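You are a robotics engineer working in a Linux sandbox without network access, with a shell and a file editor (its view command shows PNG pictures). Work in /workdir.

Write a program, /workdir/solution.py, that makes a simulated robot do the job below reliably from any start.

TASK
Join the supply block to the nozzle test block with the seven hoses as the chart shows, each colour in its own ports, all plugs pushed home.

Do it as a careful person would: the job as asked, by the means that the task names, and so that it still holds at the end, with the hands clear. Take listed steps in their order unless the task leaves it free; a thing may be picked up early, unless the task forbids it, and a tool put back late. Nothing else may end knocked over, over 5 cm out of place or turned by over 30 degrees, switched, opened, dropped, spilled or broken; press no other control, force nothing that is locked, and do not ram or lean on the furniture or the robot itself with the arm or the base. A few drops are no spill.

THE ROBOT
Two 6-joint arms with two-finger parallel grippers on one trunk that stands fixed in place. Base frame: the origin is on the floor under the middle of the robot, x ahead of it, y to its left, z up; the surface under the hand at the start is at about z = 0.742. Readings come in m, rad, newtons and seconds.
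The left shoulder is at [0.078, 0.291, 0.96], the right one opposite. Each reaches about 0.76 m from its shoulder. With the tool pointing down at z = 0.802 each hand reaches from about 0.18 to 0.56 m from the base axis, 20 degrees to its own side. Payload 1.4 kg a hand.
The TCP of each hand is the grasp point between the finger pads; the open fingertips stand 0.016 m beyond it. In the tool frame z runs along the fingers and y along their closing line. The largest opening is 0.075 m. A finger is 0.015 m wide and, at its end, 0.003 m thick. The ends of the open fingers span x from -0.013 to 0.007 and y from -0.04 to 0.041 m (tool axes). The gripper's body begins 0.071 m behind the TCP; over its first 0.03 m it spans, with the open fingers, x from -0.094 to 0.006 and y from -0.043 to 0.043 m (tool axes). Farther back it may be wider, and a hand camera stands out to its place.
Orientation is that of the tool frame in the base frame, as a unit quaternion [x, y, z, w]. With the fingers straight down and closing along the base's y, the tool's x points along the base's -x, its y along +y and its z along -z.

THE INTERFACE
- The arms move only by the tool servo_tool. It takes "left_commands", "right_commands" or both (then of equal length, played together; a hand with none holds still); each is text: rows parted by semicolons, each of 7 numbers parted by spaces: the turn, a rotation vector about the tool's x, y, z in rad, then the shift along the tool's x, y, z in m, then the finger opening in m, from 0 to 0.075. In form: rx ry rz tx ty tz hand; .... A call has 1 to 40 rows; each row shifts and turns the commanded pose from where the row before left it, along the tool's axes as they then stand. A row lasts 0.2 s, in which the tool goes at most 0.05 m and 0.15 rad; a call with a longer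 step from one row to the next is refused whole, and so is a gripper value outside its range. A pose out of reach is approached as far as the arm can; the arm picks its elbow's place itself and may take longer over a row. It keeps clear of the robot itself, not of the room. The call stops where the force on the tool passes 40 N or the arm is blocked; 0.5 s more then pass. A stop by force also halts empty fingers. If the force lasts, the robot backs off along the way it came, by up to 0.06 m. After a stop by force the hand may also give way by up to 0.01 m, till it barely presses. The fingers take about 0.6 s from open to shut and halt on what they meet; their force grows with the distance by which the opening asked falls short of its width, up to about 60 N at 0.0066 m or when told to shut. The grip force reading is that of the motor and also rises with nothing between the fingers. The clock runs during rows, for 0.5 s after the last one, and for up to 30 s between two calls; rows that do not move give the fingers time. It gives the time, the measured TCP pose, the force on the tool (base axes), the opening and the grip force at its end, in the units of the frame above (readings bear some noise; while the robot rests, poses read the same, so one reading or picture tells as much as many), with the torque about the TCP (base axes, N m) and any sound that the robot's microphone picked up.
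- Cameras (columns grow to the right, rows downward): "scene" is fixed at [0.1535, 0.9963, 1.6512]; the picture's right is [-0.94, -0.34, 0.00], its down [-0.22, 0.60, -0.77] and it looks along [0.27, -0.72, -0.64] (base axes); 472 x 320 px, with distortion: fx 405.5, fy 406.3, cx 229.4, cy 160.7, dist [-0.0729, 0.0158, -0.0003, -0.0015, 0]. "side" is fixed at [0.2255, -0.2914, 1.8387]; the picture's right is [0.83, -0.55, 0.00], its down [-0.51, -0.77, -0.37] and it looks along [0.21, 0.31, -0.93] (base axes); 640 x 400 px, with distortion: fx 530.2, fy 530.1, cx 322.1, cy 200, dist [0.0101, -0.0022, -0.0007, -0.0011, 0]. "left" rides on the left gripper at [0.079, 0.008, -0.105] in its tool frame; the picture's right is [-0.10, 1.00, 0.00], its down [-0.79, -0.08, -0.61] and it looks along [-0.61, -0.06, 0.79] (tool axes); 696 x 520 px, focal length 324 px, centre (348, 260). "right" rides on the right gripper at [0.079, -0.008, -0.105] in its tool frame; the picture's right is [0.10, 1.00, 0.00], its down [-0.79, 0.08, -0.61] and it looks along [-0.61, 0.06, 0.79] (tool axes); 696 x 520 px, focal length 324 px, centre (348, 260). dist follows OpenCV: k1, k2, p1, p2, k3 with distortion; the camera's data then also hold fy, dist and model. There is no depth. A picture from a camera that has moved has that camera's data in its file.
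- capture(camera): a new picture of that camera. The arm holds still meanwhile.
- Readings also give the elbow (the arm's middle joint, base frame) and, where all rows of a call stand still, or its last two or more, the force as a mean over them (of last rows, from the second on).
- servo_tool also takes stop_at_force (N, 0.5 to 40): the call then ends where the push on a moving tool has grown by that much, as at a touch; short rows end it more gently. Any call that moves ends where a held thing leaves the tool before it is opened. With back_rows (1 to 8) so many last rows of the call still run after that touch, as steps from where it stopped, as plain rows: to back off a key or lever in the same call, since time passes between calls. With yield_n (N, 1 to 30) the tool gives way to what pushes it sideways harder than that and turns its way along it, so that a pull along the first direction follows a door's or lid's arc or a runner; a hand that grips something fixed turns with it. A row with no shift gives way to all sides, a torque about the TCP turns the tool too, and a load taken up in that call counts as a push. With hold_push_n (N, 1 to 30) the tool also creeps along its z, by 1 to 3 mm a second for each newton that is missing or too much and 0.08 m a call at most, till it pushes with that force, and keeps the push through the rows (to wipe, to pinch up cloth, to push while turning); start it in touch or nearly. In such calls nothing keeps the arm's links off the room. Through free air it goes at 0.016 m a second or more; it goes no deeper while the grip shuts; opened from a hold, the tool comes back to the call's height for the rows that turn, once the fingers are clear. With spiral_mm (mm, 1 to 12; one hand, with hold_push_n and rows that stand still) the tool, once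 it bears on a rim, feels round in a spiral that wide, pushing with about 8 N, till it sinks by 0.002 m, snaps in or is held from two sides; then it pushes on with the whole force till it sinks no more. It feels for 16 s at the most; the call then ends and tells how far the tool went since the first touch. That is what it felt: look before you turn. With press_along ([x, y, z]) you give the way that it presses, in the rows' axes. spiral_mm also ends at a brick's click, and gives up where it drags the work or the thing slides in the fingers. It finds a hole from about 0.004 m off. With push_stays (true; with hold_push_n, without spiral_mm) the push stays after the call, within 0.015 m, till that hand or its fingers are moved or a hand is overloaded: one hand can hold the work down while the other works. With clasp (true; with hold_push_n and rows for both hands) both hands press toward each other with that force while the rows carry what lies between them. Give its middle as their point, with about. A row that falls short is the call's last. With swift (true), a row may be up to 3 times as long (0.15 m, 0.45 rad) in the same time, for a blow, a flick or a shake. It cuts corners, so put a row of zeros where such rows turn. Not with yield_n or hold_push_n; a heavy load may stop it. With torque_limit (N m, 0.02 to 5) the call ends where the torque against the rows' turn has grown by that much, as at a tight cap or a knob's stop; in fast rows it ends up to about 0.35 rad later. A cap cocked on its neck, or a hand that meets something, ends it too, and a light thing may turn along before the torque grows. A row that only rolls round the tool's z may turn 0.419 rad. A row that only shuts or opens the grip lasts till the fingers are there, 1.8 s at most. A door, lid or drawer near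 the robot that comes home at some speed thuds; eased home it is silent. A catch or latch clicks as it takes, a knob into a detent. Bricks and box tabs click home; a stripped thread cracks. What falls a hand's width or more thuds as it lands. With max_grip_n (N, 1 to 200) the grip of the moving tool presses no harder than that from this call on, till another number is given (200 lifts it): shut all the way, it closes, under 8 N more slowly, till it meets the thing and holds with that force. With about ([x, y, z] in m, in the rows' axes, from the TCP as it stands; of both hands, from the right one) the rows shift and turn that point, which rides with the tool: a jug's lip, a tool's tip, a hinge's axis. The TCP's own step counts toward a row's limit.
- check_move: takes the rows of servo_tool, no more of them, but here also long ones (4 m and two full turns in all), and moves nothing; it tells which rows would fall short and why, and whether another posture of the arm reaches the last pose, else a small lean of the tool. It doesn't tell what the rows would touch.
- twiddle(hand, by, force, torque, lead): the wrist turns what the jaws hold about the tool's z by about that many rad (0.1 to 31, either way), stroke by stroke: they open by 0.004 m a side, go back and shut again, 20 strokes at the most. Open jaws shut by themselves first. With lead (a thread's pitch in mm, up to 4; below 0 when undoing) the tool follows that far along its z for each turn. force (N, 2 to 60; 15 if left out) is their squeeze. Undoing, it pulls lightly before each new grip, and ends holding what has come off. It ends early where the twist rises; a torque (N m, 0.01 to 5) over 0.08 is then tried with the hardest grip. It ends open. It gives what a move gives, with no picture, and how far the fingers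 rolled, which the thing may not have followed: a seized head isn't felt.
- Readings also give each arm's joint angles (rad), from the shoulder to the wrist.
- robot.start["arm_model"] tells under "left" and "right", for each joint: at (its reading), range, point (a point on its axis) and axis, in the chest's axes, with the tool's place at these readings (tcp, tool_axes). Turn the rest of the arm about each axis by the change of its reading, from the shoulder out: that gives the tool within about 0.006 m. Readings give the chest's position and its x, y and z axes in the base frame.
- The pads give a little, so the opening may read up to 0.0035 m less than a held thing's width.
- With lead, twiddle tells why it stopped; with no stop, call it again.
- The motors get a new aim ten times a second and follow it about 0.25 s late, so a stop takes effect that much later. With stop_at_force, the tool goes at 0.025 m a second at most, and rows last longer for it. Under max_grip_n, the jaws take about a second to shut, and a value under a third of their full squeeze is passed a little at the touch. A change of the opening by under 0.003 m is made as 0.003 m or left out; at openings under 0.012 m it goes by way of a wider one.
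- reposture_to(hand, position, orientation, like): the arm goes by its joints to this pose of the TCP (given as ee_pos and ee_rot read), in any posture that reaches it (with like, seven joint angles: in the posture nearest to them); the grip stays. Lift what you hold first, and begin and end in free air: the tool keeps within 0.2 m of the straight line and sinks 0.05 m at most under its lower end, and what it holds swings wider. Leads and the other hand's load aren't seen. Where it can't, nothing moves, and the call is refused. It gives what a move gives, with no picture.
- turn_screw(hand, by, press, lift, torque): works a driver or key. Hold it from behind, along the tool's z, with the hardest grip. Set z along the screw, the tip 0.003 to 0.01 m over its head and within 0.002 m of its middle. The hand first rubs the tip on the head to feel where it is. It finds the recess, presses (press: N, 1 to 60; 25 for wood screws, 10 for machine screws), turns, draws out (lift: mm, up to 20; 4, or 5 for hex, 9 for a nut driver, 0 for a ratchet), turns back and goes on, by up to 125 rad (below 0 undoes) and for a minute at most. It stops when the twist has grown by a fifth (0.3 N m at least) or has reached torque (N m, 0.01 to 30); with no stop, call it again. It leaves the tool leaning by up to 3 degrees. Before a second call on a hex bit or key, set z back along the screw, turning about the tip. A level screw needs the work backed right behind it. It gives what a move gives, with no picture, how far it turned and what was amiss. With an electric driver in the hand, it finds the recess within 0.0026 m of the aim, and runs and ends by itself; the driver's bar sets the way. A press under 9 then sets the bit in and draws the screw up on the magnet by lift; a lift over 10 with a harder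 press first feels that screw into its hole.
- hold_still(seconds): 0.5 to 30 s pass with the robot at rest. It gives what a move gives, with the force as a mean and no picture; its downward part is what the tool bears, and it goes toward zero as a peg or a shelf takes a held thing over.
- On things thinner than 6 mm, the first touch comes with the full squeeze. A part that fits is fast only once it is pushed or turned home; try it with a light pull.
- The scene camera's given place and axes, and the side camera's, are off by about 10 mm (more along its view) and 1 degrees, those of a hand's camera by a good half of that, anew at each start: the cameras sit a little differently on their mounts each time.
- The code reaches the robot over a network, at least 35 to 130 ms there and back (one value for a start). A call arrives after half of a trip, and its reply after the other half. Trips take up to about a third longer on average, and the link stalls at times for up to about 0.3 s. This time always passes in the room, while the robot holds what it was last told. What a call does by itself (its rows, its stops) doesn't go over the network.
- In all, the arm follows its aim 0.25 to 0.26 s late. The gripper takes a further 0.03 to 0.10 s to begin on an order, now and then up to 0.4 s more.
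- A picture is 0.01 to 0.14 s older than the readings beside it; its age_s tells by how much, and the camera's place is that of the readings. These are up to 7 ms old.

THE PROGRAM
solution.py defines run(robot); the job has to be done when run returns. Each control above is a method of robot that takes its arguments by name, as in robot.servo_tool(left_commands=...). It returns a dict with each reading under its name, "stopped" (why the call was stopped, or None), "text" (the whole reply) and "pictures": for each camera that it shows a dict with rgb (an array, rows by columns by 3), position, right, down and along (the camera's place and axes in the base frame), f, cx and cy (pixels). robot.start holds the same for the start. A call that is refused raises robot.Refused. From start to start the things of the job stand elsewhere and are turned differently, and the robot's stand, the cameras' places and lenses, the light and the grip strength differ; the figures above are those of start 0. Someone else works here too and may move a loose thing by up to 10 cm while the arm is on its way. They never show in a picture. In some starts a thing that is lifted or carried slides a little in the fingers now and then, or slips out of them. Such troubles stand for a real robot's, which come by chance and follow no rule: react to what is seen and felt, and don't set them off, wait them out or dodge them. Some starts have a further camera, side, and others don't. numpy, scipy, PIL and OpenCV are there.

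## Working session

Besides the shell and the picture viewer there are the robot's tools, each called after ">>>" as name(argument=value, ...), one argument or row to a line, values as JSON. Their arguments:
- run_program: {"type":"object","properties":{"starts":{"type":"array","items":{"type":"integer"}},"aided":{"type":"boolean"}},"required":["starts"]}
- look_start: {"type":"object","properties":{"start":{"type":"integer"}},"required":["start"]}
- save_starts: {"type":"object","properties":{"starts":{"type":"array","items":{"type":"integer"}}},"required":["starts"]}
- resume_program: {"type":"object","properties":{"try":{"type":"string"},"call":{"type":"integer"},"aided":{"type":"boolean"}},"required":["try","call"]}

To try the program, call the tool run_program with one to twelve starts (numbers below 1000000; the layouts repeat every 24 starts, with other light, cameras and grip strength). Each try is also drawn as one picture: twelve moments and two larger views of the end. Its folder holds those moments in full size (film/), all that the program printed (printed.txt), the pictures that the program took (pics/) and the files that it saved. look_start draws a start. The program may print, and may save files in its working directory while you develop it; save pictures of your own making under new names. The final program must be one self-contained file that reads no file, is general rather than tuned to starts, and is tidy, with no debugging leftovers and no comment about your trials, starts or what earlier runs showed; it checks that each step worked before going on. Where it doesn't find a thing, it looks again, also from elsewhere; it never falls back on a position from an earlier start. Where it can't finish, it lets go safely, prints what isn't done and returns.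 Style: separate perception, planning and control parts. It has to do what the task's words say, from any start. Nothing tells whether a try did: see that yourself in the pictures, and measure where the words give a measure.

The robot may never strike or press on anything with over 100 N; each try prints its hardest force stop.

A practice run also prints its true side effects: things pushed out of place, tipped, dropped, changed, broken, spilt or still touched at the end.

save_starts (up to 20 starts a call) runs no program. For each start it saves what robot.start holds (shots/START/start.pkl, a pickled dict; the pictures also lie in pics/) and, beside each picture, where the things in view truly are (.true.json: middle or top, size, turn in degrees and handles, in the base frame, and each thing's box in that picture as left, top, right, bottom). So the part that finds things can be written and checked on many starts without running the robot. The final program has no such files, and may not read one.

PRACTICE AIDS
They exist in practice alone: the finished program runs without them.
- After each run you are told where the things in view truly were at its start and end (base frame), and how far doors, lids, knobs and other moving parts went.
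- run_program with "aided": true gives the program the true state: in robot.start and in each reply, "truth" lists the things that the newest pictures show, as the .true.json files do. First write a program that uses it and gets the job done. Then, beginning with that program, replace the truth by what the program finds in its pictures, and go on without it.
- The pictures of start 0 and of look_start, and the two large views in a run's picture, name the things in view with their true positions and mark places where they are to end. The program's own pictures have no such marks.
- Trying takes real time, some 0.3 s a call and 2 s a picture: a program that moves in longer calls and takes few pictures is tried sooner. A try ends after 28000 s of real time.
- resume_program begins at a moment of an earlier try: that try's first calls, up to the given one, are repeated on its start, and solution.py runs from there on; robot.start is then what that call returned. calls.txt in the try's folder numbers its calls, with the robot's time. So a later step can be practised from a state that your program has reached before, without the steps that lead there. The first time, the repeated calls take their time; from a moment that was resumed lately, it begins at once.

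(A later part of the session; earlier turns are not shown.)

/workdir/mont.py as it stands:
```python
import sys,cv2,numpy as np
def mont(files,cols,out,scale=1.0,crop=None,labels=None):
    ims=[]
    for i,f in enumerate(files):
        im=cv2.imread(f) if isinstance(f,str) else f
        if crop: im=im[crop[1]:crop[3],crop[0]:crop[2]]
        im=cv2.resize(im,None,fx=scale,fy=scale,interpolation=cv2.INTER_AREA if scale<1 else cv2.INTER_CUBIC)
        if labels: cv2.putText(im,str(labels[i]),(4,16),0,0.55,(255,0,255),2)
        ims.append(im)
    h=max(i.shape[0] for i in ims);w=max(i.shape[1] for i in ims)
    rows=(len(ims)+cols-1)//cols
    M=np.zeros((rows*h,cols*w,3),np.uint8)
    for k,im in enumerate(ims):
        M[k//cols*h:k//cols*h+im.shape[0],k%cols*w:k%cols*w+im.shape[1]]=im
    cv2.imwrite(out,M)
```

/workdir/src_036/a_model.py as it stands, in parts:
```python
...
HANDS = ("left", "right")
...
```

>>> run_program(
  starts=[1200,1201,1202,1203,1204,1205,1206,1207,1208,1209,1210,1211],
  aided=false,
)

```text
start 1200: the program ran to its end; ended at 796 s after 430 calls; force stops 0; side effects: none; picture: runs/037_start1200/film.png
truly, at the start (base frame, m): white hose middle [0.526, 0.238, 0.745]; white hose plug middle [0.38, 0.252, 0.747], turned 88.0 degrees; white hose plug middle [0.676, 0.235, 0.747], turned 87.0 degrees; yellow hose middle [0.452, 0.251, 0.744]; yellow hose plug middle [0.304, 0.249, 0.747], turned 91.0 degrees; yellow hose plug middle [0.6, 0.254, 0.747], turned 91.0 degrees; orange hose middle [0.542, 0.156, 0.744]; orange hose plug middle [0.394, 0.166, 0.747], turned 86.0 degrees; orange hose plug middle [0.69, 0.145, 0.747], turned 86.0 degrees; black hose middle [0.452, 0.142, 0.744]; black hose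 plug middle [0.305, 0.131, 0.747], turned 91.0 degrees; black hose plug middle [0.601, 0.136, 0.747], turned 91.0 degrees; blue hose middle [0.545, -0.198, 0.744]; blue hose plug middle [0.396, -0.199, 0.747], turned 90.0 degrees; blue hose plug middle [0.693, -0.198, 0.747], turned 90.0 degrees; red hose middle [0.479, -0.177, 0.747]
truly, at the end (base frame, m): white hose middle [0.556, -0.01, 0.862]; white hose plug middle [0.568, 0.057, 0.787], turned 166.0 degrees; white hose plug middle [0.532, -0.067, 0.787], turned -132.0 degrees; yellow hose middle [0.555, -0.014, 0.86]; yellow hose plug middle [0.532, 0.057, 0.787], turned 7.0 degrees; yellow hose plug middle [0.568, -0.067, 0.787], turned -11.0 degrees; orange hose middle [0.477, -0.007, 0.862]; orange hose plug middle [0.496, 0.057, 0.787], turned -9.0 degrees; orange hose plug middle [0.46, -0.067, 0.787], turned -24.0 degrees; black hose middle [0.471, -0.006, 0.864]; black hose plug middle [0.496, -0.067, 0.787], turned -177.0 degrees; black hose plug middle [0.46, 0.057, 0.787], turned -177.0 degrees; blue hose middle [0.408, -0.006, 0.862]; blue hose plug middle [0.388, -0.067, 0.787], turned 174.0 degrees; blue hose plug middle [0.424, 0.057, 0.787], turned 176.0 degrees; red hose middle [0.373, -0.007, 0.863]
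All seven hoses are connected.

start 1201: the program ran to its end; ended at 738 s after 388 calls; force stops 0; side effects: none; picture: runs/037_start1201/film.png
truly, at the start (base frame, m): white hose middle [0.446, 0.278, 0.744]; white hose plug middle [0.298, 0.281, 0.747], turned 89.0 degrees; white hose plug middle [0.594, 0.276, 0.747], turned 89.0 degrees; yellow hose middle [0.516, 0.25, 0.744]; yellow hose plug middle [0.369, 0.239, 0.747], turned 96.0 degrees; yellow hose plug middle [0.664, 0.271, 0.747], turned 96.0 degrees; orange hose middle [0.483, 0.193, 0.744]; orange hose plug middle [0.335, 0.184, 0.747], turned 93.0 degrees; orange hose plug middle [0.631, 0.202, 0.747], turned 93.0 degrees; black hose middle [0.562, 0.176, 0.749]; black hose plug middle [0.416, 0.148, 0.747], turned 101.0 degrees; black hose plug middle [0.707, 0.205, 0.747], turned 101.0 degrees; blue hose middle [0.542, -0.198, 0.749]; blue hose plug middle [0.394, -0.174, 0.747], turned 74.0 degrees; blue hose plug middle [0.686, -0.229, 0.747], turned 85.0 degrees; red hose middle [0.467, -0.204, 0.744]
truly, at the end (base frame, m): white hose middle [0.55, -0.008, 0.862]; white hose plug middle [0.568, 0.057, 0.787], turned 3.0 degrees; white hose plug middle [0.532, -0.067, 0.787], turned -22.0 degrees; yellow hose middle [0.55, -0.013, 0.861]; yellow hose plug middle [0.532, 0.057, 0.787], turned 0.0 degrees; yellow hose plug middle [0.568, -0.068, 0.787], turned -25.0 degrees; orange hose middle [0.477, -0.009, 0.862]; orange hose plug middle [0.496, 0.057, 0.787], turned 10.0 degrees; orange hose plug middle [0.46, -0.067, 0.787], turned -13.0 degrees; black hose middle [0.478, -0.016, 0.861]; black hose plug middle [0.46, 0.057, 0.787], turned 29.0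 degrees; black hose plug middle [0.496, -0.067, 0.787], turned -32.0 degrees; blue hose middle [0.398, 0.005, 0.861]; blue hose plug middle [0.388, -0.067, 0.787], turned 148.0 degrees; blue hose plug middle [0.424, 0.057, 0.787], turned -156.0 degrees; red hose middle [0.371, -0.002, 0.862]
All seven hoses are connected.

start 1202: the program ran to its end; ended at 861 s after 467 calls; force stops 2, the hardest at 40 N; side effects: none; picture: runs/037_start1202/film.png
truly, at the start (base frame, m): white hose middle [0.428, 0.101, 0.747]; white hose plug middle [0.281, 0.121, 0.747], turned -102.0 degrees; white hose plug middle [0.576, 0.101, 0.747], turned -86.0 degrees; yellow hose middle [0.347, 0.101, 0.751]; yellow hose plug middle [0.199, 0.103, 0.747], turned 89.0 degrees; yellow hose plug middle [0.496, 0.115, 0.748], turned 112.0 degrees; orange hose middle [0.349, 0.058, 0.744]; orange hose plug middle [0.202, 0.074, 0.747], turned 84.0 degrees; orange hose plug middle [0.496, 0.041, 0.747], turned 84.0 degrees; black hose middle [0.361, -0.007, 0.744]; black hose plug middle [0.213, -0.018, 0.747], turned 95.0 degrees; black hose plug middle [0.508, 0.005, 0.747], turned 94.0 degrees; blue hose middle [0.349, -0.175, 0.744]; blue hose plug middle [0.202, -0.195, 0.747], turned 101.0 degrees; blue hose plug middle [0.497, -0.163, 0.747], turned 95.0 degrees; red hose middle [0.375, -0.341, 0.744]
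truly, at the end (base frame, m): white hose middle [0.45, -0.158, 0.863]; white hose plug middle [0.468, -0.093, 0.787], turned -161.0 degrees; white hose plug middle [0.432, -0.217, 0.787], turned 163.0 degrees; yellow hose middle [0.451, -0.154, 0.861]; yellow hose plug middle [0.432, -0.093, 0.787], turned -74.0 degrees; yellow hose plug middle [0.468, -0.217, 0.787], turned 57.0 degrees; orange hose middle [0.375, -0.156, 0.862]; orange hose plug middle [0.396, -0.093, 0.787], turned -11.0 degrees; orange hose plug middle [0.36, -0.217, 0.787], turned -6.0 degrees; black hose middle [0.377, -0.161, 0.861]; black hose plug middle [0.36, -0.093, 0.787], turned 8.0 degrees; black hose plug middle [0.396, -0.217, 0.787], turned -27.0 degrees; blue hose middle [0.308, -0.144, 0.859]; blue hose plug middle [0.288, -0.217, 0.787], turned -159.0 degrees; blue hose plug middle [0.324, -0.093, 0.787], turned 133.0 degrees; red hose middle [0.268, -0.152, 0.862]
Setback: the fingers did not close on the plug.
Setback: the arm was stopped on its way.
Setback: the arm was stopped on its way.
All seven hoses are connected.

start 1203: the program ran to its end; ended at 855 s after 451 calls; force stops 2, the hardest at 40 N; side effects: none; picture: runs/037_start1203/film.png
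truly, at the start (base frame, m): white hose middle [0.452, 0.277, 0.744]; white hose plug middle [0.304, 0.272, 0.747], turned 92.0 degrees; white hose plug middle [0.6, 0.283, 0.747], turned 92.0 degrees; yellow hose middle [0.562, 0.245, 0.744]; yellow hose plug middle [0.414, 0.234, 0.747], turned 94.0 degrees; yellow hose plug middle [0.71, 0.255, 0.747], turned 94.0 degrees; orange hose middle [0.52, 0.175, 0.744]; orange hose plug middle [0.372, 0.179, 0.747], turned 89.0 degrees; orange hose plug middle [0.668, 0.172, 0.747], turned 89.0 degrees; black hose middle [0.475, 0.136, 0.744]; black hose plug middle [0.326, 0.133, 0.747], turned 90.0 degrees; black hose plug middle [0.623, 0.132, 0.747], turned 90.0 degrees; blue hose middle [0.442, -0.148, 0.744]; blue hose plug middle [0.295, -0.136, 0.747], turned 86.0 degrees; blue hose plug middle [0.591, -0.15, 0.747], turned 87.0 degrees; red hose middle [0.481, -0.197, 0.744]
truly, at the end (base frame, m): white hose middle [0.55, -0.007, 0.863]; white hose plug middle [0.568, 0.057, 0.787], turned 6.0 degrees; white hose plug middle [0.532, -0.067, 0.787], turned -14.0 degrees; yellow hose middle [0.552, -0.007, 0.861]; yellow hose plug middle [0.532, 0.058, 0.787], turned 9.0 degrees; yellow hose plug middle [0.568, -0.067, 0.787], turned -25.0 degrees; orange hose middle [0.477, -0.005, 0.863]; orange hose plug middle [0.496, 0.057, 0.787], turned 12.0 degrees; orange hose plug middle [0.46, -0.067, 0.787], turned -24.0 degrees; black hose middle [0.484, -0.008, 0.862]; black hose plug middle [0.46, 0.057, 0.787], turned 21.0 degrees; black hose plug middle [0.496, -0.067, 0.787], turned -37.0 degrees; blue hose middle [0.41, -0.007, 0.862]; blue hose plug middle [0.388, -0.067, 0.787], turned -172.0 degrees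; blue hose plug middle [0.424, 0.057, 0.787], turned -174.0 degrees; red hose middle [0.371, -0.002, 0.862]
Setback: the fingers did not close on the plug.
All seven hoses are connected.

start 1204: the program ran to its end; ended at 892 s after 467 calls; force stops 2, the hardest at 40 N; side effects: none; picture: runs/037_start1204/film.png
truly, at the start (base frame, m): white hose middle [0.531, 0.272, 0.744]; white hose plug middle [0.383, 0.279, 0.747], turned 87.0 degrees; white hose plug middle [0.679, 0.266, 0.747], turned 87.0 degrees; yellow hose middle [0.411, 0.18, 0.748]; yellow hose plug middle [0.287, 0.097, 0.747], turned -58.0 degrees; yellow hose plug middle [0.528, 0.271, 0.752], turned -51.0 degrees; orange hose middle [0.496, 0.2, 0.744]; orange hose plug middle [0.348, 0.202, 0.747], turned 88.0 degrees; orange hose plug middle [0.644, 0.205, 0.747], turned 93.0 degrees; black hose middle [0.478, 0.161, 0.745]; black hose plug middle [0.33, 0.159, 0.748], turned 90.0 degrees; black hose plug middle [0.627, 0.166, 0.747], turned 93.0 degrees; blue hose middle [0.535, -0.15, 0.744]; blue hose plug middle [0.388, -0.141, 0.747], turned 84.0 degrees; blue hose plug middle [0.684, -0.147, 0.747], turned 93.0 degrees; red hose middle [0.457, -0.184, 0.744]
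truly, at the end (base frame, m): white hose middle [0.55, -0.003, 0.862]; white hose plug middle [0.568, 0.058, 0.787], turned -10.0 degrees; white hose plug middle [0.532, -0.067, 0.787], turned -21.0 degrees; yellow hose middle [0.551, -0.006, 0.863]; yellow hose plug middle [0.568, -0.067, 0.787], turned -23.0 degrees; yellow hose plug middle [0.532, 0.057, 0.787], turned 68.0 degrees; orange hose middle [0.479, -0.007, 0.863]; orange hose plug middle [0.496, 0.057, 0.787], turned 13.0 degrees; orange hose plug middle [0.46, -0.067, 0.787], turned -13.0 degrees; black hose middle [0.479, -0.007, 0.862]; black hose plug middle [0.46, 0.057, 0.787], turned 23.0 degrees; black hose plug middle [0.496, -0.067, 0.787], turned -36.0 degrees; blue hose middle [0.408, -0.01, 0.862]; blue hose plug middle [0.388, -0.067, 0.787], turned 154.0 degrees; blue hose plug middle [0.424, 0.057, 0.787], turned -159.0 degrees; red hose middle [0.371, -0.006, 0.862]
Setback: the plug did not snap in.
Setback: the fingers did not close on the plug.
All seven hoses are connected.

start 1205: the program ran to its end; ended at 809 s after 423 calls; force stops 0; side effects: none; picture: runs/037_start1205/film.png
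truly, at the start (base frame, m): white hose middle [0.565, 0.154, 0.746]; white hose plug middle [0.417, 0.161, 0.748], turned 91.0 degrees; white hose plug middle [0.714, 0.144, 0.747], turned 87.0 degrees; yellow hose middle [0.442, 0.179, 0.744]; yellow hose plug middle [0.293, 0.179, 0.747], turned 90.0 degrees; yellow hose plug middle [0.59, 0.179, 0.747], turned 90.0 degrees; orange hose middle [0.452, 0.148, 0.745]; orange hose plug middle [0.304, 0.141, 0.747], turned 92.0 degrees; orange hose plug middle [0.6, 0.159, 0.753], turned 95.0 degrees; black hose middle [0.519, 0.098, 0.744]; black hose plug middle [0.371, 0.105, 0.747], turned 87.0 degrees; black hose plug middle [0.667, 0.091, 0.747], turned 87.0 degrees; blue hose middle [0.432, -0.188, 0.744]; blue hose plug middle [0.288, -0.172, 0.747], turned 82.0 degrees; blue hose plug middle [0.585, -0.192, 0.747], turned 84.0 degrees; red hose middle [0.498, -0.251, 0.744]
truly, at the end (base frame, m): white hose middle [0.548, -0.052, 0.862]; white hose plug middle [0.568, 0.008, 0.787], turned -17.0 degrees; white hose plug middle [0.532, -0.117, 0.787], turned -18.0 degrees; yellow hose middle [0.552, -0.059, 0.862]; yellow hose plug middle [0.532, 0.008, 0.787], turned 7.0 degrees; yellow hose plug middle [0.568, -0.117, 0.787], turned -17.0 degrees; orange hose middle [0.478, -0.057, 0.862]; orange hose plug middle [0.496, 0.007, 0.787], turned 0.0 degrees; orange hose plug middle [0.46, -0.117, 0.787], turned -8.0 degrees; black hose middle [0.485, -0.064, 0.861]; black hose plug middle [0.46, 0.007, 0.788], turned 19.0 degrees; black hose plug middle [0.496, -0.117, 0.787], turned -24.0 degrees; blue hose middle [0.412, -0.059, 0.861]; blue hose plug middle [0.388, -0.118, 0.787], turned -163.0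 degrees; blue hose plug middle [0.424, 0.007, 0.787], turned 178.0 degrees; red hose middle [0.371, -0.052, 0.862]
All seven hoses are connected.

start 1206: the program ran to its end; ended at 763 s after 410 calls; force stops 0; side effects: none; picture: runs/037_start1206/film.png
truly, at the start (base frame, m): white hose middle [0.479, 0.296, 0.751]; white hose plug middle [0.334, 0.325, 0.747], turned 78.0 degrees; white hose plug middle [0.624, 0.265, 0.747], turned 78.0 degrees; yellow hose middle [0.401, 0.287, 0.744]; yellow hose plug middle [0.253, 0.283, 0.747], turned 92.0 degrees; yellow hose plug middle [0.549, 0.291, 0.747], turned 92.0 degrees; orange hose middle [0.506, 0.188, 0.746]; orange hose plug middle [0.367, 0.238, 0.747], turned 75.0 degrees; orange hose plug middle [0.65, 0.148, 0.747], turned 71.0 degrees; black hose middle [0.416, 0.201, 0.744]; black hose plug middle [0.267, 0.206, 0.747], turned 88.0 degrees; black hose plug middle [0.564, 0.197, 0.747], turned 88.0 degrees; blue hose middle [0.486, -0.116, 0.744]; blue hose plug middle [0.338, -0.114, 0.747], turned 89.0 degrees; blue hose plug middle [0.634, -0.118, 0.747], turned 89.0 degrees; red hose middle [0.5, -0.169, 0.744]
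truly, at the end (base frame, m): white hose middle [0.502, 0.04, 0.862]; white hose plug middle [0.518, 0.107, 0.787], turned -16.0 degrees; white hose plug middle [0.482, -0.017, 0.787], turned 18.0 degrees; yellow hose middle [0.506, 0.036, 0.861]; yellow hose plug middle [0.482, 0.106, 0.787], turned 15.0 degrees; yellow hose plug middle [0.518, -0.017, 0.787], turned -2.0 degrees; orange hose middle [0.418, 0.045, 0.862]; orange hose plug middle [0.446, 0.107, 0.787], turned -13.0 degrees; orange hose plug middle [0.41, -0.017, 0.787], turned -10.0 degrees; black hose middle [0.434, 0.036, 0.861]; black hose plug middle [0.41, 0.106, 0.787], turned 11.0 degrees; black hose plug middle [0.446, -0.017, 0.787], turned -22.0 degrees; blue hose middle [0.359, 0.049, 0.862]; blue hose plug middle [0.338, -0.017, 0.787], turned -179.0 degrees; blue hose plug middle [0.374, 0.107, 0.787], turned 160.0 degrees; red hose middle [0.321, 0.046, 0.862]
All seven hoses are connected.

start 1207: the program ran to its end; ended at 716 s after 392 calls; force stops 2, the hardest at 40 N; side effects: none; picture: runs/037_start1207/film.png
truly, at the start (base frame, m): white hose middle [0.483, 0.147, 0.744]; white hose plug middle [0.335, 0.157, 0.747], turned 86.0 degrees; white hose plug middle [0.631, 0.136, 0.747], turned 86.0 degrees; yellow hose middle [0.483, 0.074, 0.744]; yellow hose plug middle [0.34, 0.116, 0.747], turned 74.0 degrees; yellow hose plug middle [0.625, 0.032, 0.747], turned 73.0 degrees; orange hose middle [0.398, 0.122, 0.744]; orange hose plug middle [0.254, 0.157, 0.747], turned 77.0 degrees; orange hose plug middle [0.542, 0.088, 0.747], turned 77.0 degrees; black hose middle [0.386, 0.043, 0.744]; black hose plug middle [0.239, 0.057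, 0.747], turned 85.0 degrees; black hose plug middle [0.534, 0.03, 0.747], turned 85.0 degrees; blue hose middle [0.478, -0.264, 0.744]; blue hose plug middle [0.33, -0.251, 0.747], turned 85.0 degrees; blue hose plug middle [0.625, -0.278, 0.747], turned 85.0 degrees; red hose middle [0.413, -0.308, 0.744]
truly, at the end (base frame, m): white hose middle [0.5, -0.109, 0.862]; white hose plug middle [0.518, -0.043, 0.787], turned 9.0 degrees; white hose plug middle [0.482, -0.167, 0.787], turned -10.0 degrees; yellow hose middle [0.506, -0.115, 0.86]; yellow hose plug middle [0.482, -0.043, 0.787], turned 24.0 degrees; yellow hose plug middle [0.518, -0.167, 0.787], turned -29.0 degrees; orange hose middle [0.428, -0.106, 0.862]; orange hose plug middle [0.446, -0.043, 0.787], turned 4.0 degrees; orange hose plug middle [0.41, -0.167, 0.787], turned 12.0 degrees; black hose middle [0.435, -0.108, 0.861]; black hose plug middle [0.41, -0.043, 0.787], turned 20.0 degrees; black hose plug middle [0.446, -0.167, 0.787], turned 13.0 degrees; blue hose middle [0.359, -0.105, 0.862]; blue hose plug middle [0.338, -0.167, 0.787], turned 142.0 degrees; blue hose plug middle [0.374, -0.043, 0.787], turned 160.0 degrees; red hose middle [0.321, -0.102, 0.862]
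Setback: the plug did not snap in.
All seven hoses are connected.

start 1208: the program ran to its end; ended at 805 s after 447 calls; force stops 0; side effects: none; picture: runs/037_start1208/film.png
truly, at the start (base frame, m): white hose middle [0.545, 0.275, 0.746]; white hose plug middle [0.402, 0.313, 0.748], turned 76.0 degrees; white hose plug middle [0.689, 0.239, 0.747], turned 77.0 degrees; yellow hose middle [0.455, 0.294, 0.744]; yellow hose plug middle [0.307, 0.298, 0.747], turned 88.0 degrees; yellow hose plug middle [0.604, 0.29, 0.747], turned 88.0 degrees; orange hose middle [0.467, 0.255, 0.744]; orange hose plug middle [0.319, 0.265, 0.747], turned 86.0 degrees; orange hose plug middle [0.615, 0.244, 0.747], turned 86.0 degrees; black hose middle [0.445, 0.21, 0.744]; black hose plug middle [0.297, 0.22, 0.747], turned 86.0 degrees; black hose plug middle [0.593, 0.201, 0.747], turned 86.0 degrees; blue hose middle [0.466, -0.096, 0.744]; blue hose plug middle [0.319, -0.088, 0.747], turned 90.0 degrees; blue hose plug middle [0.615, -0.094, 0.747], turned 89.0 degrees; red hose middle [0.514, -0.192, 0.747]
truly, at the end (base frame, m): white hose middle [0.552, 0.046, 0.862]; white hose plug middle [0.568, 0.107, 0.787], turned -150.0 degrees; white hose plug middle [0.532, -0.017, 0.787], turned 164.0 degrees; yellow hose middle [0.557, 0.037, 0.861]; yellow hose plug middle [0.532, 0.106, 0.787], turned 9.0 degrees; yellow hose plug middle [0.568, -0.017, 0.787], turned -6.0 degrees; orange hose middle [0.478, 0.042, 0.862]; orange hose plug middle [0.496, 0.107, 0.787], turned 7.0 degrees; orange hose plug middle [0.46, -0.017, 0.787], turned -16.0 degrees; black hose middle [0.484, 0.038, 0.862]; black hose plug middle [0.46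, 0.106, 0.787], turned 5.0 degrees; black hose plug middle [0.496, -0.017, 0.787], turned -10.0 degrees; blue hose middle [0.413, 0.04, 0.862]; blue hose plug middle [0.388, -0.017, 0.787], turned 159.0 degrees; blue hose plug middle [0.424, 0.107, 0.787], turned -167.0 degrees; red hose middle [0.369, 0.044, 0.863]
Setback: the fingers did not close on the plug.
All seven hoses are connected.

start 1209: the program ran to its end; ended at 787 s after 427 calls; force stops 0; side effects: none; picture: runs/037_start1209/film.png
truly, at the start (base frame, m): white hose middle [0.526, 0.23, 0.744]; white hose plug middle [0.378, 0.227, 0.747], turned 91.0 degrees; white hose plug middle [0.674, 0.233, 0.747], turned 91.0 degrees; yellow hose middle [0.44, 0.195, 0.744]; yellow hose plug middle [0.292, 0.191, 0.747], turned 92.0 degrees; yellow hose plug middle [0.588, 0.2, 0.747], turned 92.0 degrees; orange hose middle [0.447, 0.161, 0.744]; orange hose plug middle [0.299, 0.16, 0.747], turned 90.0 degrees; orange hose plug middle [0.595, 0.162, 0.747], turned 90.0 degrees; black hose middle [0.498, 0.105, 0.744]; black hose plug middle [0.351, 0.119, 0.747], turned 84.0 degrees; black hose plug middle [0.646, 0.091, 0.747], turned 84.0 degrees; blue hose middle [0.468, -0.209, 0.744]; blue hose plug middle [0.32, -0.213, 0.747], turned 91.0 degrees; blue hose plug middle [0.616, -0.206, 0.747], turned 91.0 degrees; red hose middle [0.476, -0.257, 0.744]
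truly, at the end (base frame, m): white hose middle [0.549, -0.056, 0.862]; white hose plug middle [0.568, 0.008, 0.787], turned 26.0 degrees; white hose plug middle [0.532, -0.117, 0.787], turned -2.0 degrees; yellow hose middle [0.557, -0.064, 0.861]; yellow hose plug middle [0.532, 0.007, 0.788], turned 12.0 degrees; yellow hose plug middle [0.568, -0.117, 0.787], turned -11.0 degrees; orange hose middle [0.479, -0.057, 0.862]; orange hose plug middle [0.496, 0.007, 0.787], turned 11.0 degrees; orange hose plug middle [0.46, -0.116, 0.787], turned -9.0 degrees; black hose middle [0.485, -0.063, 0.861]; black hose plug middle [0.46, 0.007, 0.787], turned 30.0 degrees; black hose plug middle [0.496, -0.116, 0.787], turned -23.0 degrees; blue hose middle [0.409, -0.053, 0.862]; blue hose plug middle [0.388, -0.117, 0.787], turned 156.0 degrees; blue hose plug middle [0.424, 0.007, 0.787], turned 168.0 degrees; red hose middle [0.372, -0.05, 0.862]
All seven hoses are connected.

start 1210: the program ran to its end; ended at 770 s after 418 calls; force stops 0; side effects: none; picture: runs/037_start1210/film.png
truly, at the start (base frame, m): white hose middle [0.403, 0.277, 0.744]; white hose plug middle [0.255, 0.273, 0.747], turned 92.0 degrees; white hose plug middle [0.551, 0.281, 0.747], turned 92.0 degrees; yellow hose middle [0.424, 0.237, 0.744]; yellow hose plug middle [0.275, 0.232, 0.747], turned 92.0 degrees; yellow hose plug middle [0.572, 0.241, 0.747], turned 92.0 degrees; orange hose middle [0.416, 0.19, 0.744]; orange hose plug middle [0.268, 0.196, 0.747], turned 88.0 degrees; orange hose plug middle [0.564, 0.184, 0.747], turned 88.0 degrees; black hose middle [0.429, 0.146, 0.744]; black hose plug middle [0.28, 0.14, 0.747], turned 92.0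 degrees; black hose plug middle [0.577, 0.153, 0.747], turned 92.0 degrees; blue hose middle [0.385, -0.176, 0.744]; blue hose plug middle [0.237, -0.174, 0.747], turned 89.0 degrees; blue hose plug middle [0.533, -0.178, 0.747], turned 89.0 degrees; red hose middle [0.412, -0.209, 0.744]
truly, at the end (base frame, m): white hose middle [0.5, -0.007, 0.863]; white hose plug middle [0.518, 0.057, 0.787], turned 4.0 degrees; white hose plug middle [0.482, -0.067, 0.787], turned -12.0 degrees; yellow hose middle [0.501, -0.007, 0.861]; yellow hose plug middle [0.482, 0.057, 0.787], turned -1.0 degrees; yellow hose plug middle [0.518, -0.067, 0.787], turned -25.0 degrees; orange hose middle [0.428, -0.009, 0.862]; orange hose plug middle [0.446, 0.057, 0.787], turned 5.0 degrees; orange hose plug middle [0.41, -0.067, 0.787], turned -24.0 degrees; black hose middle [0.432, -0.012, 0.861]; black hose plug middle [0.41, 0.056, 0.787], turned -16.0 degrees; black hose plug middle [0.446, -0.067, 0.787], turned 10.0 degrees; blue hose middle [0.358, 0.0, 0.862]; blue hose plug middle [0.338, -0.067, 0.787], turned -177.0 degrees; blue hose plug middle [0.374, 0.057, 0.787], turned 155.0 degrees; red hose middle [0.321, -0.003, 0.862]
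Setback: the arm was stopped on its way.
All seven hoses are connected.

start 1211: the program ran to its end; ended at 735 s after 412 calls; force stops 0; side effects: none; picture: runs/037_start1211/film.png
truly, at the start (base frame, m): white hose middle [0.362, 0.335, 0.744]; white hose plug middle [0.214, 0.335, 0.747], turned 90.0 degrees; white hose plug middle [0.51, 0.335, 0.747], turned 90.0 degrees; yellow hose middle [0.491, 0.297, 0.744]; yellow hose plug middle [0.344, 0.282, 0.747], turned 95.0 degrees; yellow hose plug middle [0.639, 0.311, 0.747], turned 95.0 degrees; orange hose middle [0.362, 0.253, 0.744]; orange hose plug middle [0.214, 0.266, 0.747], turned 85.0 degrees; orange hose plug middle [0.509, 0.239, 0.747], turned 85.0 degrees; black hose middle [0.386, 0.207, 0.744]; black hose plug middle [0.237, 0.211, 0.747], turned 89.0 degrees; black hose plug middle [0.534, 0.204, 0.747], turned 89.0 degrees; blue hose middle [0.368, -0.105, 0.744]; blue hose plug middle [0.22, -0.114, 0.747], turned 93.0 degrees; blue hose plug middle [0.516, -0.097, 0.747], turned 93.0 degrees; red hose middle [0.435, -0.176, 0.744]
truly, at the end (base frame, m): white hose middle [0.451, 0.042, 0.862]; white hose plug middle [0.468, 0.107, 0.787], turned 5.0 degrees; white hose plug middle [0.432, -0.016, 0.787], turned -20.0 degrees; yellow hose middle [0.455, 0.036, 0.861]; yellow hose plug middle [0.432, 0.106, 0.787], turned 6.0 degrees; yellow hose plug middle [0.468, -0.017, 0.787], turned -9.0 degrees; orange hose middle [0.379, 0.044, 0.863]; orange hose plug middle [0.396, 0.107, 0.787], turned 2.0 degrees; orange hose plug middle [0.36, -0.016, 0.787], turned -7.0 degrees; black hose middle [0.383, 0.038, 0.861]; black hose plug middle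 [0.36, 0.107, 0.787], turned -2.0 degrees; black hose plug middle [0.396, -0.016, 0.787], turned -10.0 degrees; blue hose middle [0.308, 0.05, 0.862]; blue hose plug middle [0.288, -0.017, 0.787], turned -169.0 degrees; blue hose plug middle [0.324, 0.107, 0.787], turned 161.0 degrees; red hose middle [0.269, 0.05, 0.862]
All seven hoses are connected.
```

```bash
cd /workdir; ls runs/037_start1202 runs/037_start1202/film; ls runs/037_start1202/pics | sed -n '1,12p'; sed -n '58,76p' runs/037_start1202/calls.txt | cut -c1-220; cat > dev/fin.py <<'E'
"""fin.py pat : last left and right pictures of each run"""
from ld import *
ims=[];lab=[]
for d in sorted(glob.glob('/workdir/runs/'+sys.argv[1])):
    for h in HANDS:
        f=sorted(glob.glob(d+'/pics/*_%s.png'%h),key=lambda f:int(os.path.basename(f).split('_')[0]))[-2]
        ims.append(cv2.imread(f)[::-1,::-1][250:500,100:600].copy()); lab.append(d.split('start')[-1])
mont(ims,4,'/workdir/v/a.png',0.8,labels=lab)
E
python3 dev/fin.py '037*'
```

```text
runs/037_start1202:
calls.txt
film
film.png
pics
printed.txt
solution.py

runs/037_start1202/film:
00_0s.png
01_43s.png
02_65s.png
03_101s.png
04_134s.png
05_207s.png
06_263s.png
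07_368s.png
08_459s.png
09_645s.png
10_759s.png
11_861s.png
000_left.json
000_left.png
000_right.json
000_right.png
000_scene.json
000_scene.png
000_side.json
000_side.png
006_left.json
006_left.png
009_left.json
009_left.png
58 83.7 s servo_tool
59 84.8 s hold_still
60 84.8 s capture
61 89.1 s servo_tool
62 90.2 s hold_still
63 90.2 s capture
64 95.2 s servo_tool
65 96.3 s hold_still
66 96.3 s capture
67 101.3 s servo_tool
68 101.4 s capture
69 104.9 s servo_tool
70 106.8 s servo_tool
71 107.8 s servo_tool
72 107.9 s capture
73 110.0 s servo_tool
74 110.9 s servo_tool
75 113.3 s servo_tool
76 116.4 s servo_tool
```

View /workdir/v/a.png

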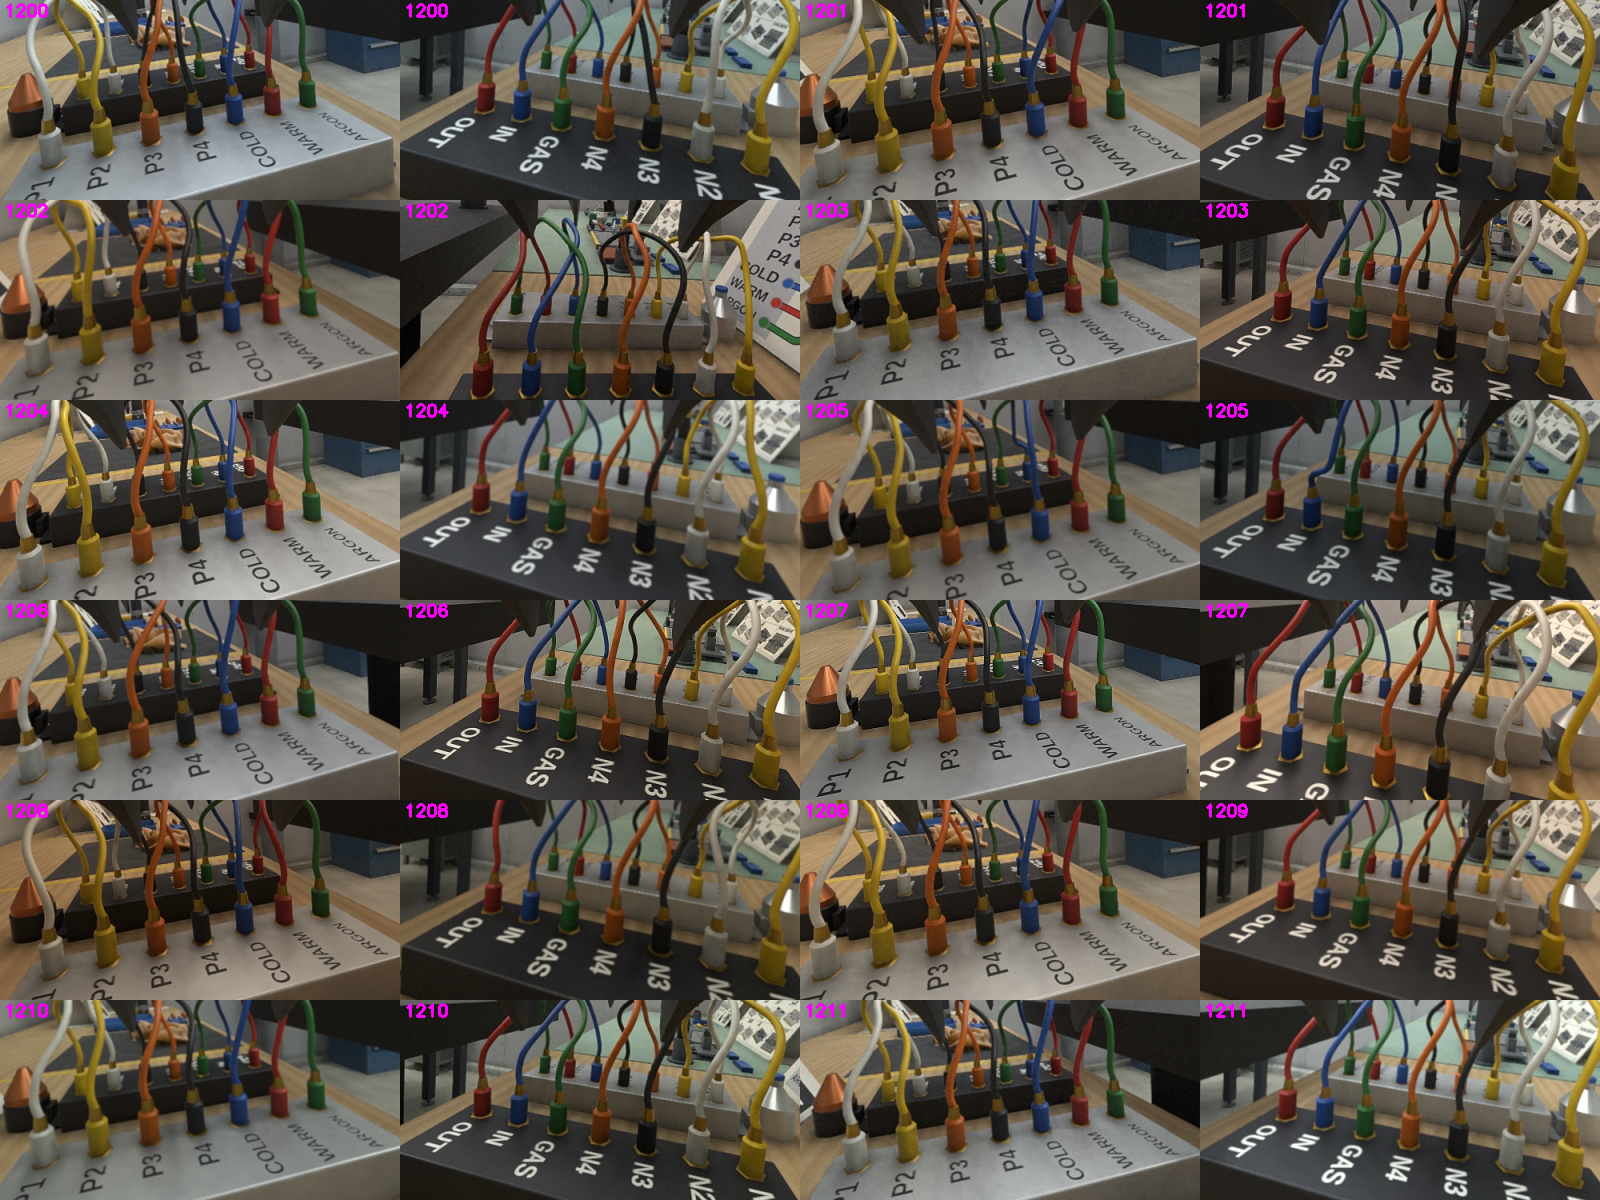

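```bash
cd /workdir; cat > dev/nc.py <<'E'
from ld import *
import re
ims=[];lab=[]
for d in sorted(glob.glob('/workdir/runs/'+sys.argv[1])):
    C=[l.split() for l in open(d+'/calls.txt') if l[0].isdigit()]; s=''.join(c[3][0] for c in C)
    for m in re.finditer('(?=(scsssc|scssc)ssss+h)',s):
        n=int(C[m.start()+len(m[1])-1][0]); n0=int(C[m.start()+1][0])
        if m[1]=='scssc' and float(C[m.start()+len(m[1])][1])-float(C[m.start()+len(m[1])-1][1])>2.4: continue
        print(d[-4:],n,m[1])
        for k in (n0,n):
            f=glob.glob(d+'/pics/%03d_*.png'%k)[0]; ims.append(cv2.imread(f)[::-1,::-1][120:500,100:600].copy()); lab.append('%s %d'%(d.split('start')[-1],k))
mont(ims,4,'/workdir/v/a.png',0.75,labels=lab)
E
python3 dev/nc.py '037*'
```

```text
1202 72 scssscTraceback (most recent call last):
  File "/workdir/dev/nc.py", line 11, in <module>
    f=glob.glob(d+'/pics/%03d_*.png'%k)[0]; ims.append(cv2.imread(f)[::-1,::-1][120:500,100:600].copy()); lab.append('%s %d'%(d.split('start')[-1],k))
      ~~~~~~~~~~~~~~~~~~~~~~~~~~~~~~~~~^^^
IndexError: list index out of range
```

View /workdir/v/a.png

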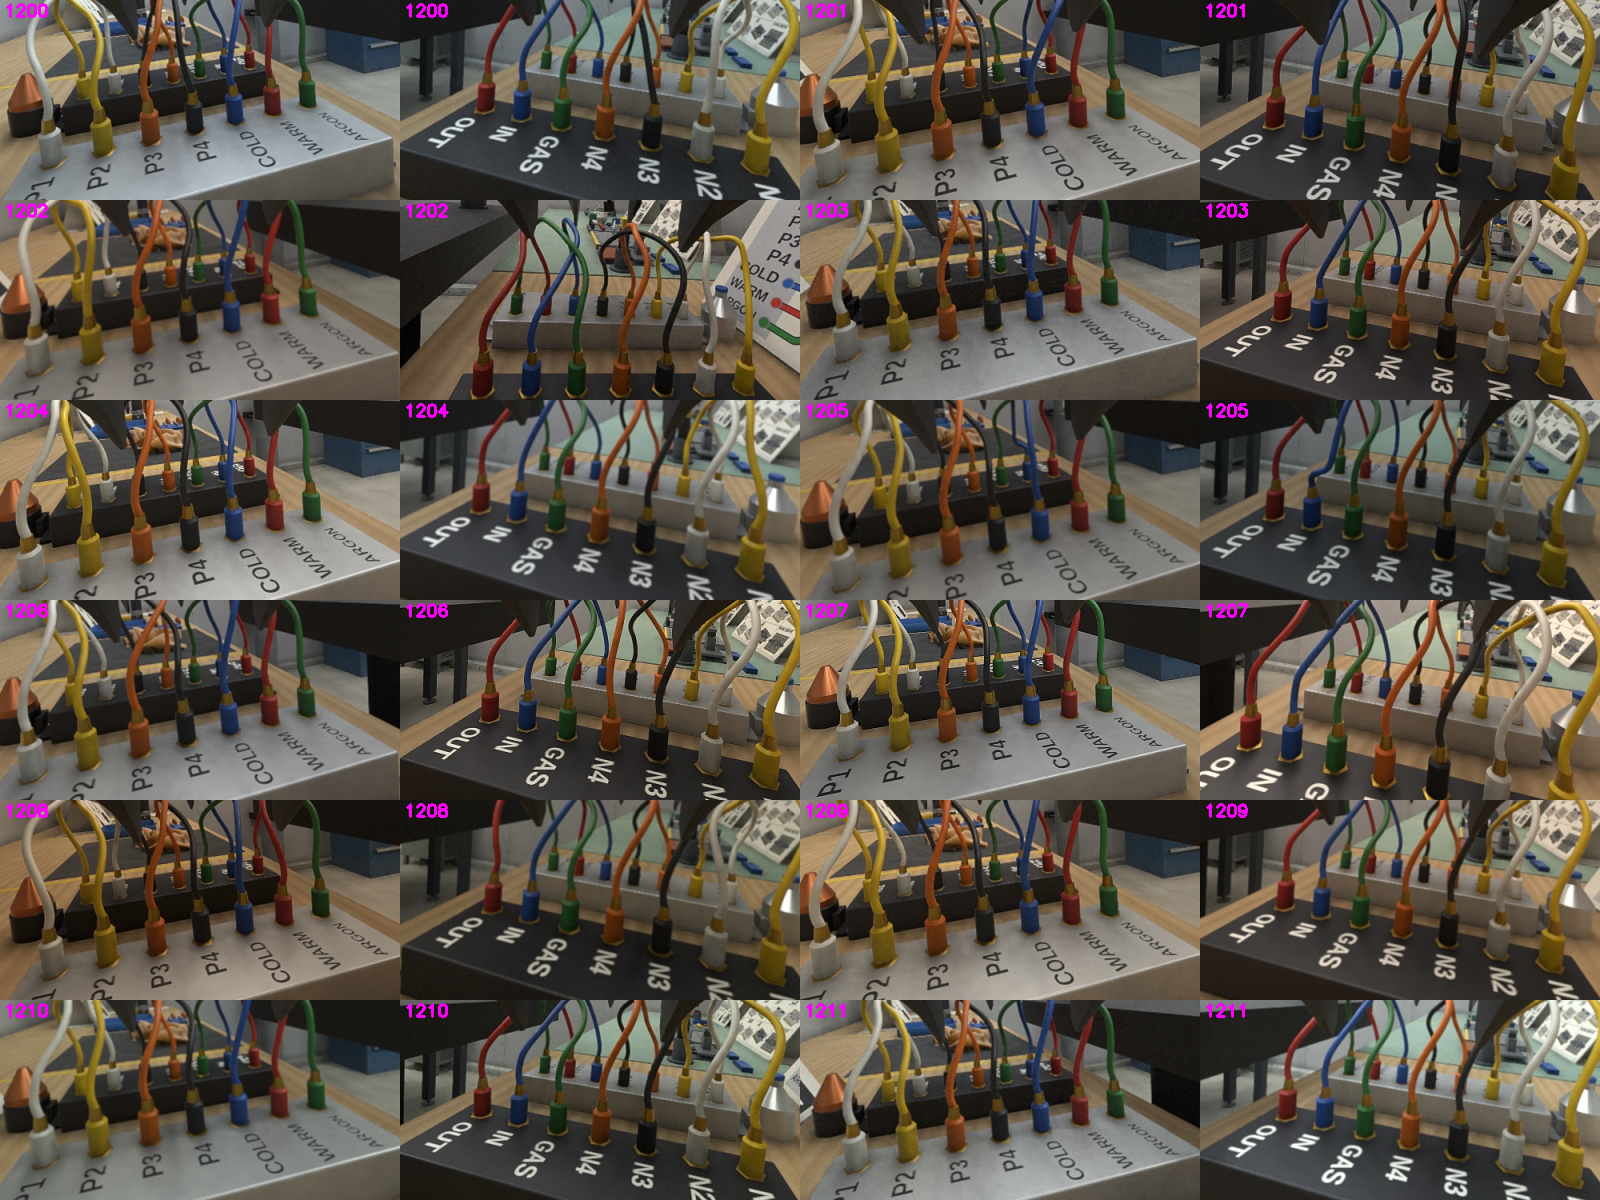

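```bash
cd /workdir; cat > dev/nc.py <<'E'
"""nc.py pat : pictures of failed grasps in runs of the final build"""
from ld import *
import re
ims=[];lab=[]
for d in sorted(glob.glob('/workdir/runs/'+sys.argv[1])):
    C=[l.split() for l in open(d+'/calls.txt') if l[0].isdigit()]; s=''.join(c[3][0] for c in C)
    fs=sorted(glob.glob(d+'/pics/*.png'),key=lambda f:int(os.path.basename(f).split('_')[0]))[-s.count('c'):]
    for m in re.finditer('(?=(scsssc|scssc)ssss+h)',s):
        i=m.start()+len(m[1])-1
        if m[1]=='scssc' and float(C[i+1][1])-float(C[i][1])>2.4: continue
        print(d[-4:],C[i][0],m[1])
        for k in (m.start()+1,i):
            ims.append(cv2.imread(fs[s[:k].count('c')])[::-1,::-1][150:480,130:570].copy()); lab.append('%s %s'%(d.split('start')[-1],C[k][0]))
mont(ims,4,'/workdir/v/n.png',0.75,labels=lab)
E
python3 dev/nc.py '037*'
```

```text
1202 72 scsssc
1202 88 scsssc
1202 105 scsssc
1203 168 scsssc
1204 342 scsssc
1208 315 scsssc
1210 66 scsssc
```

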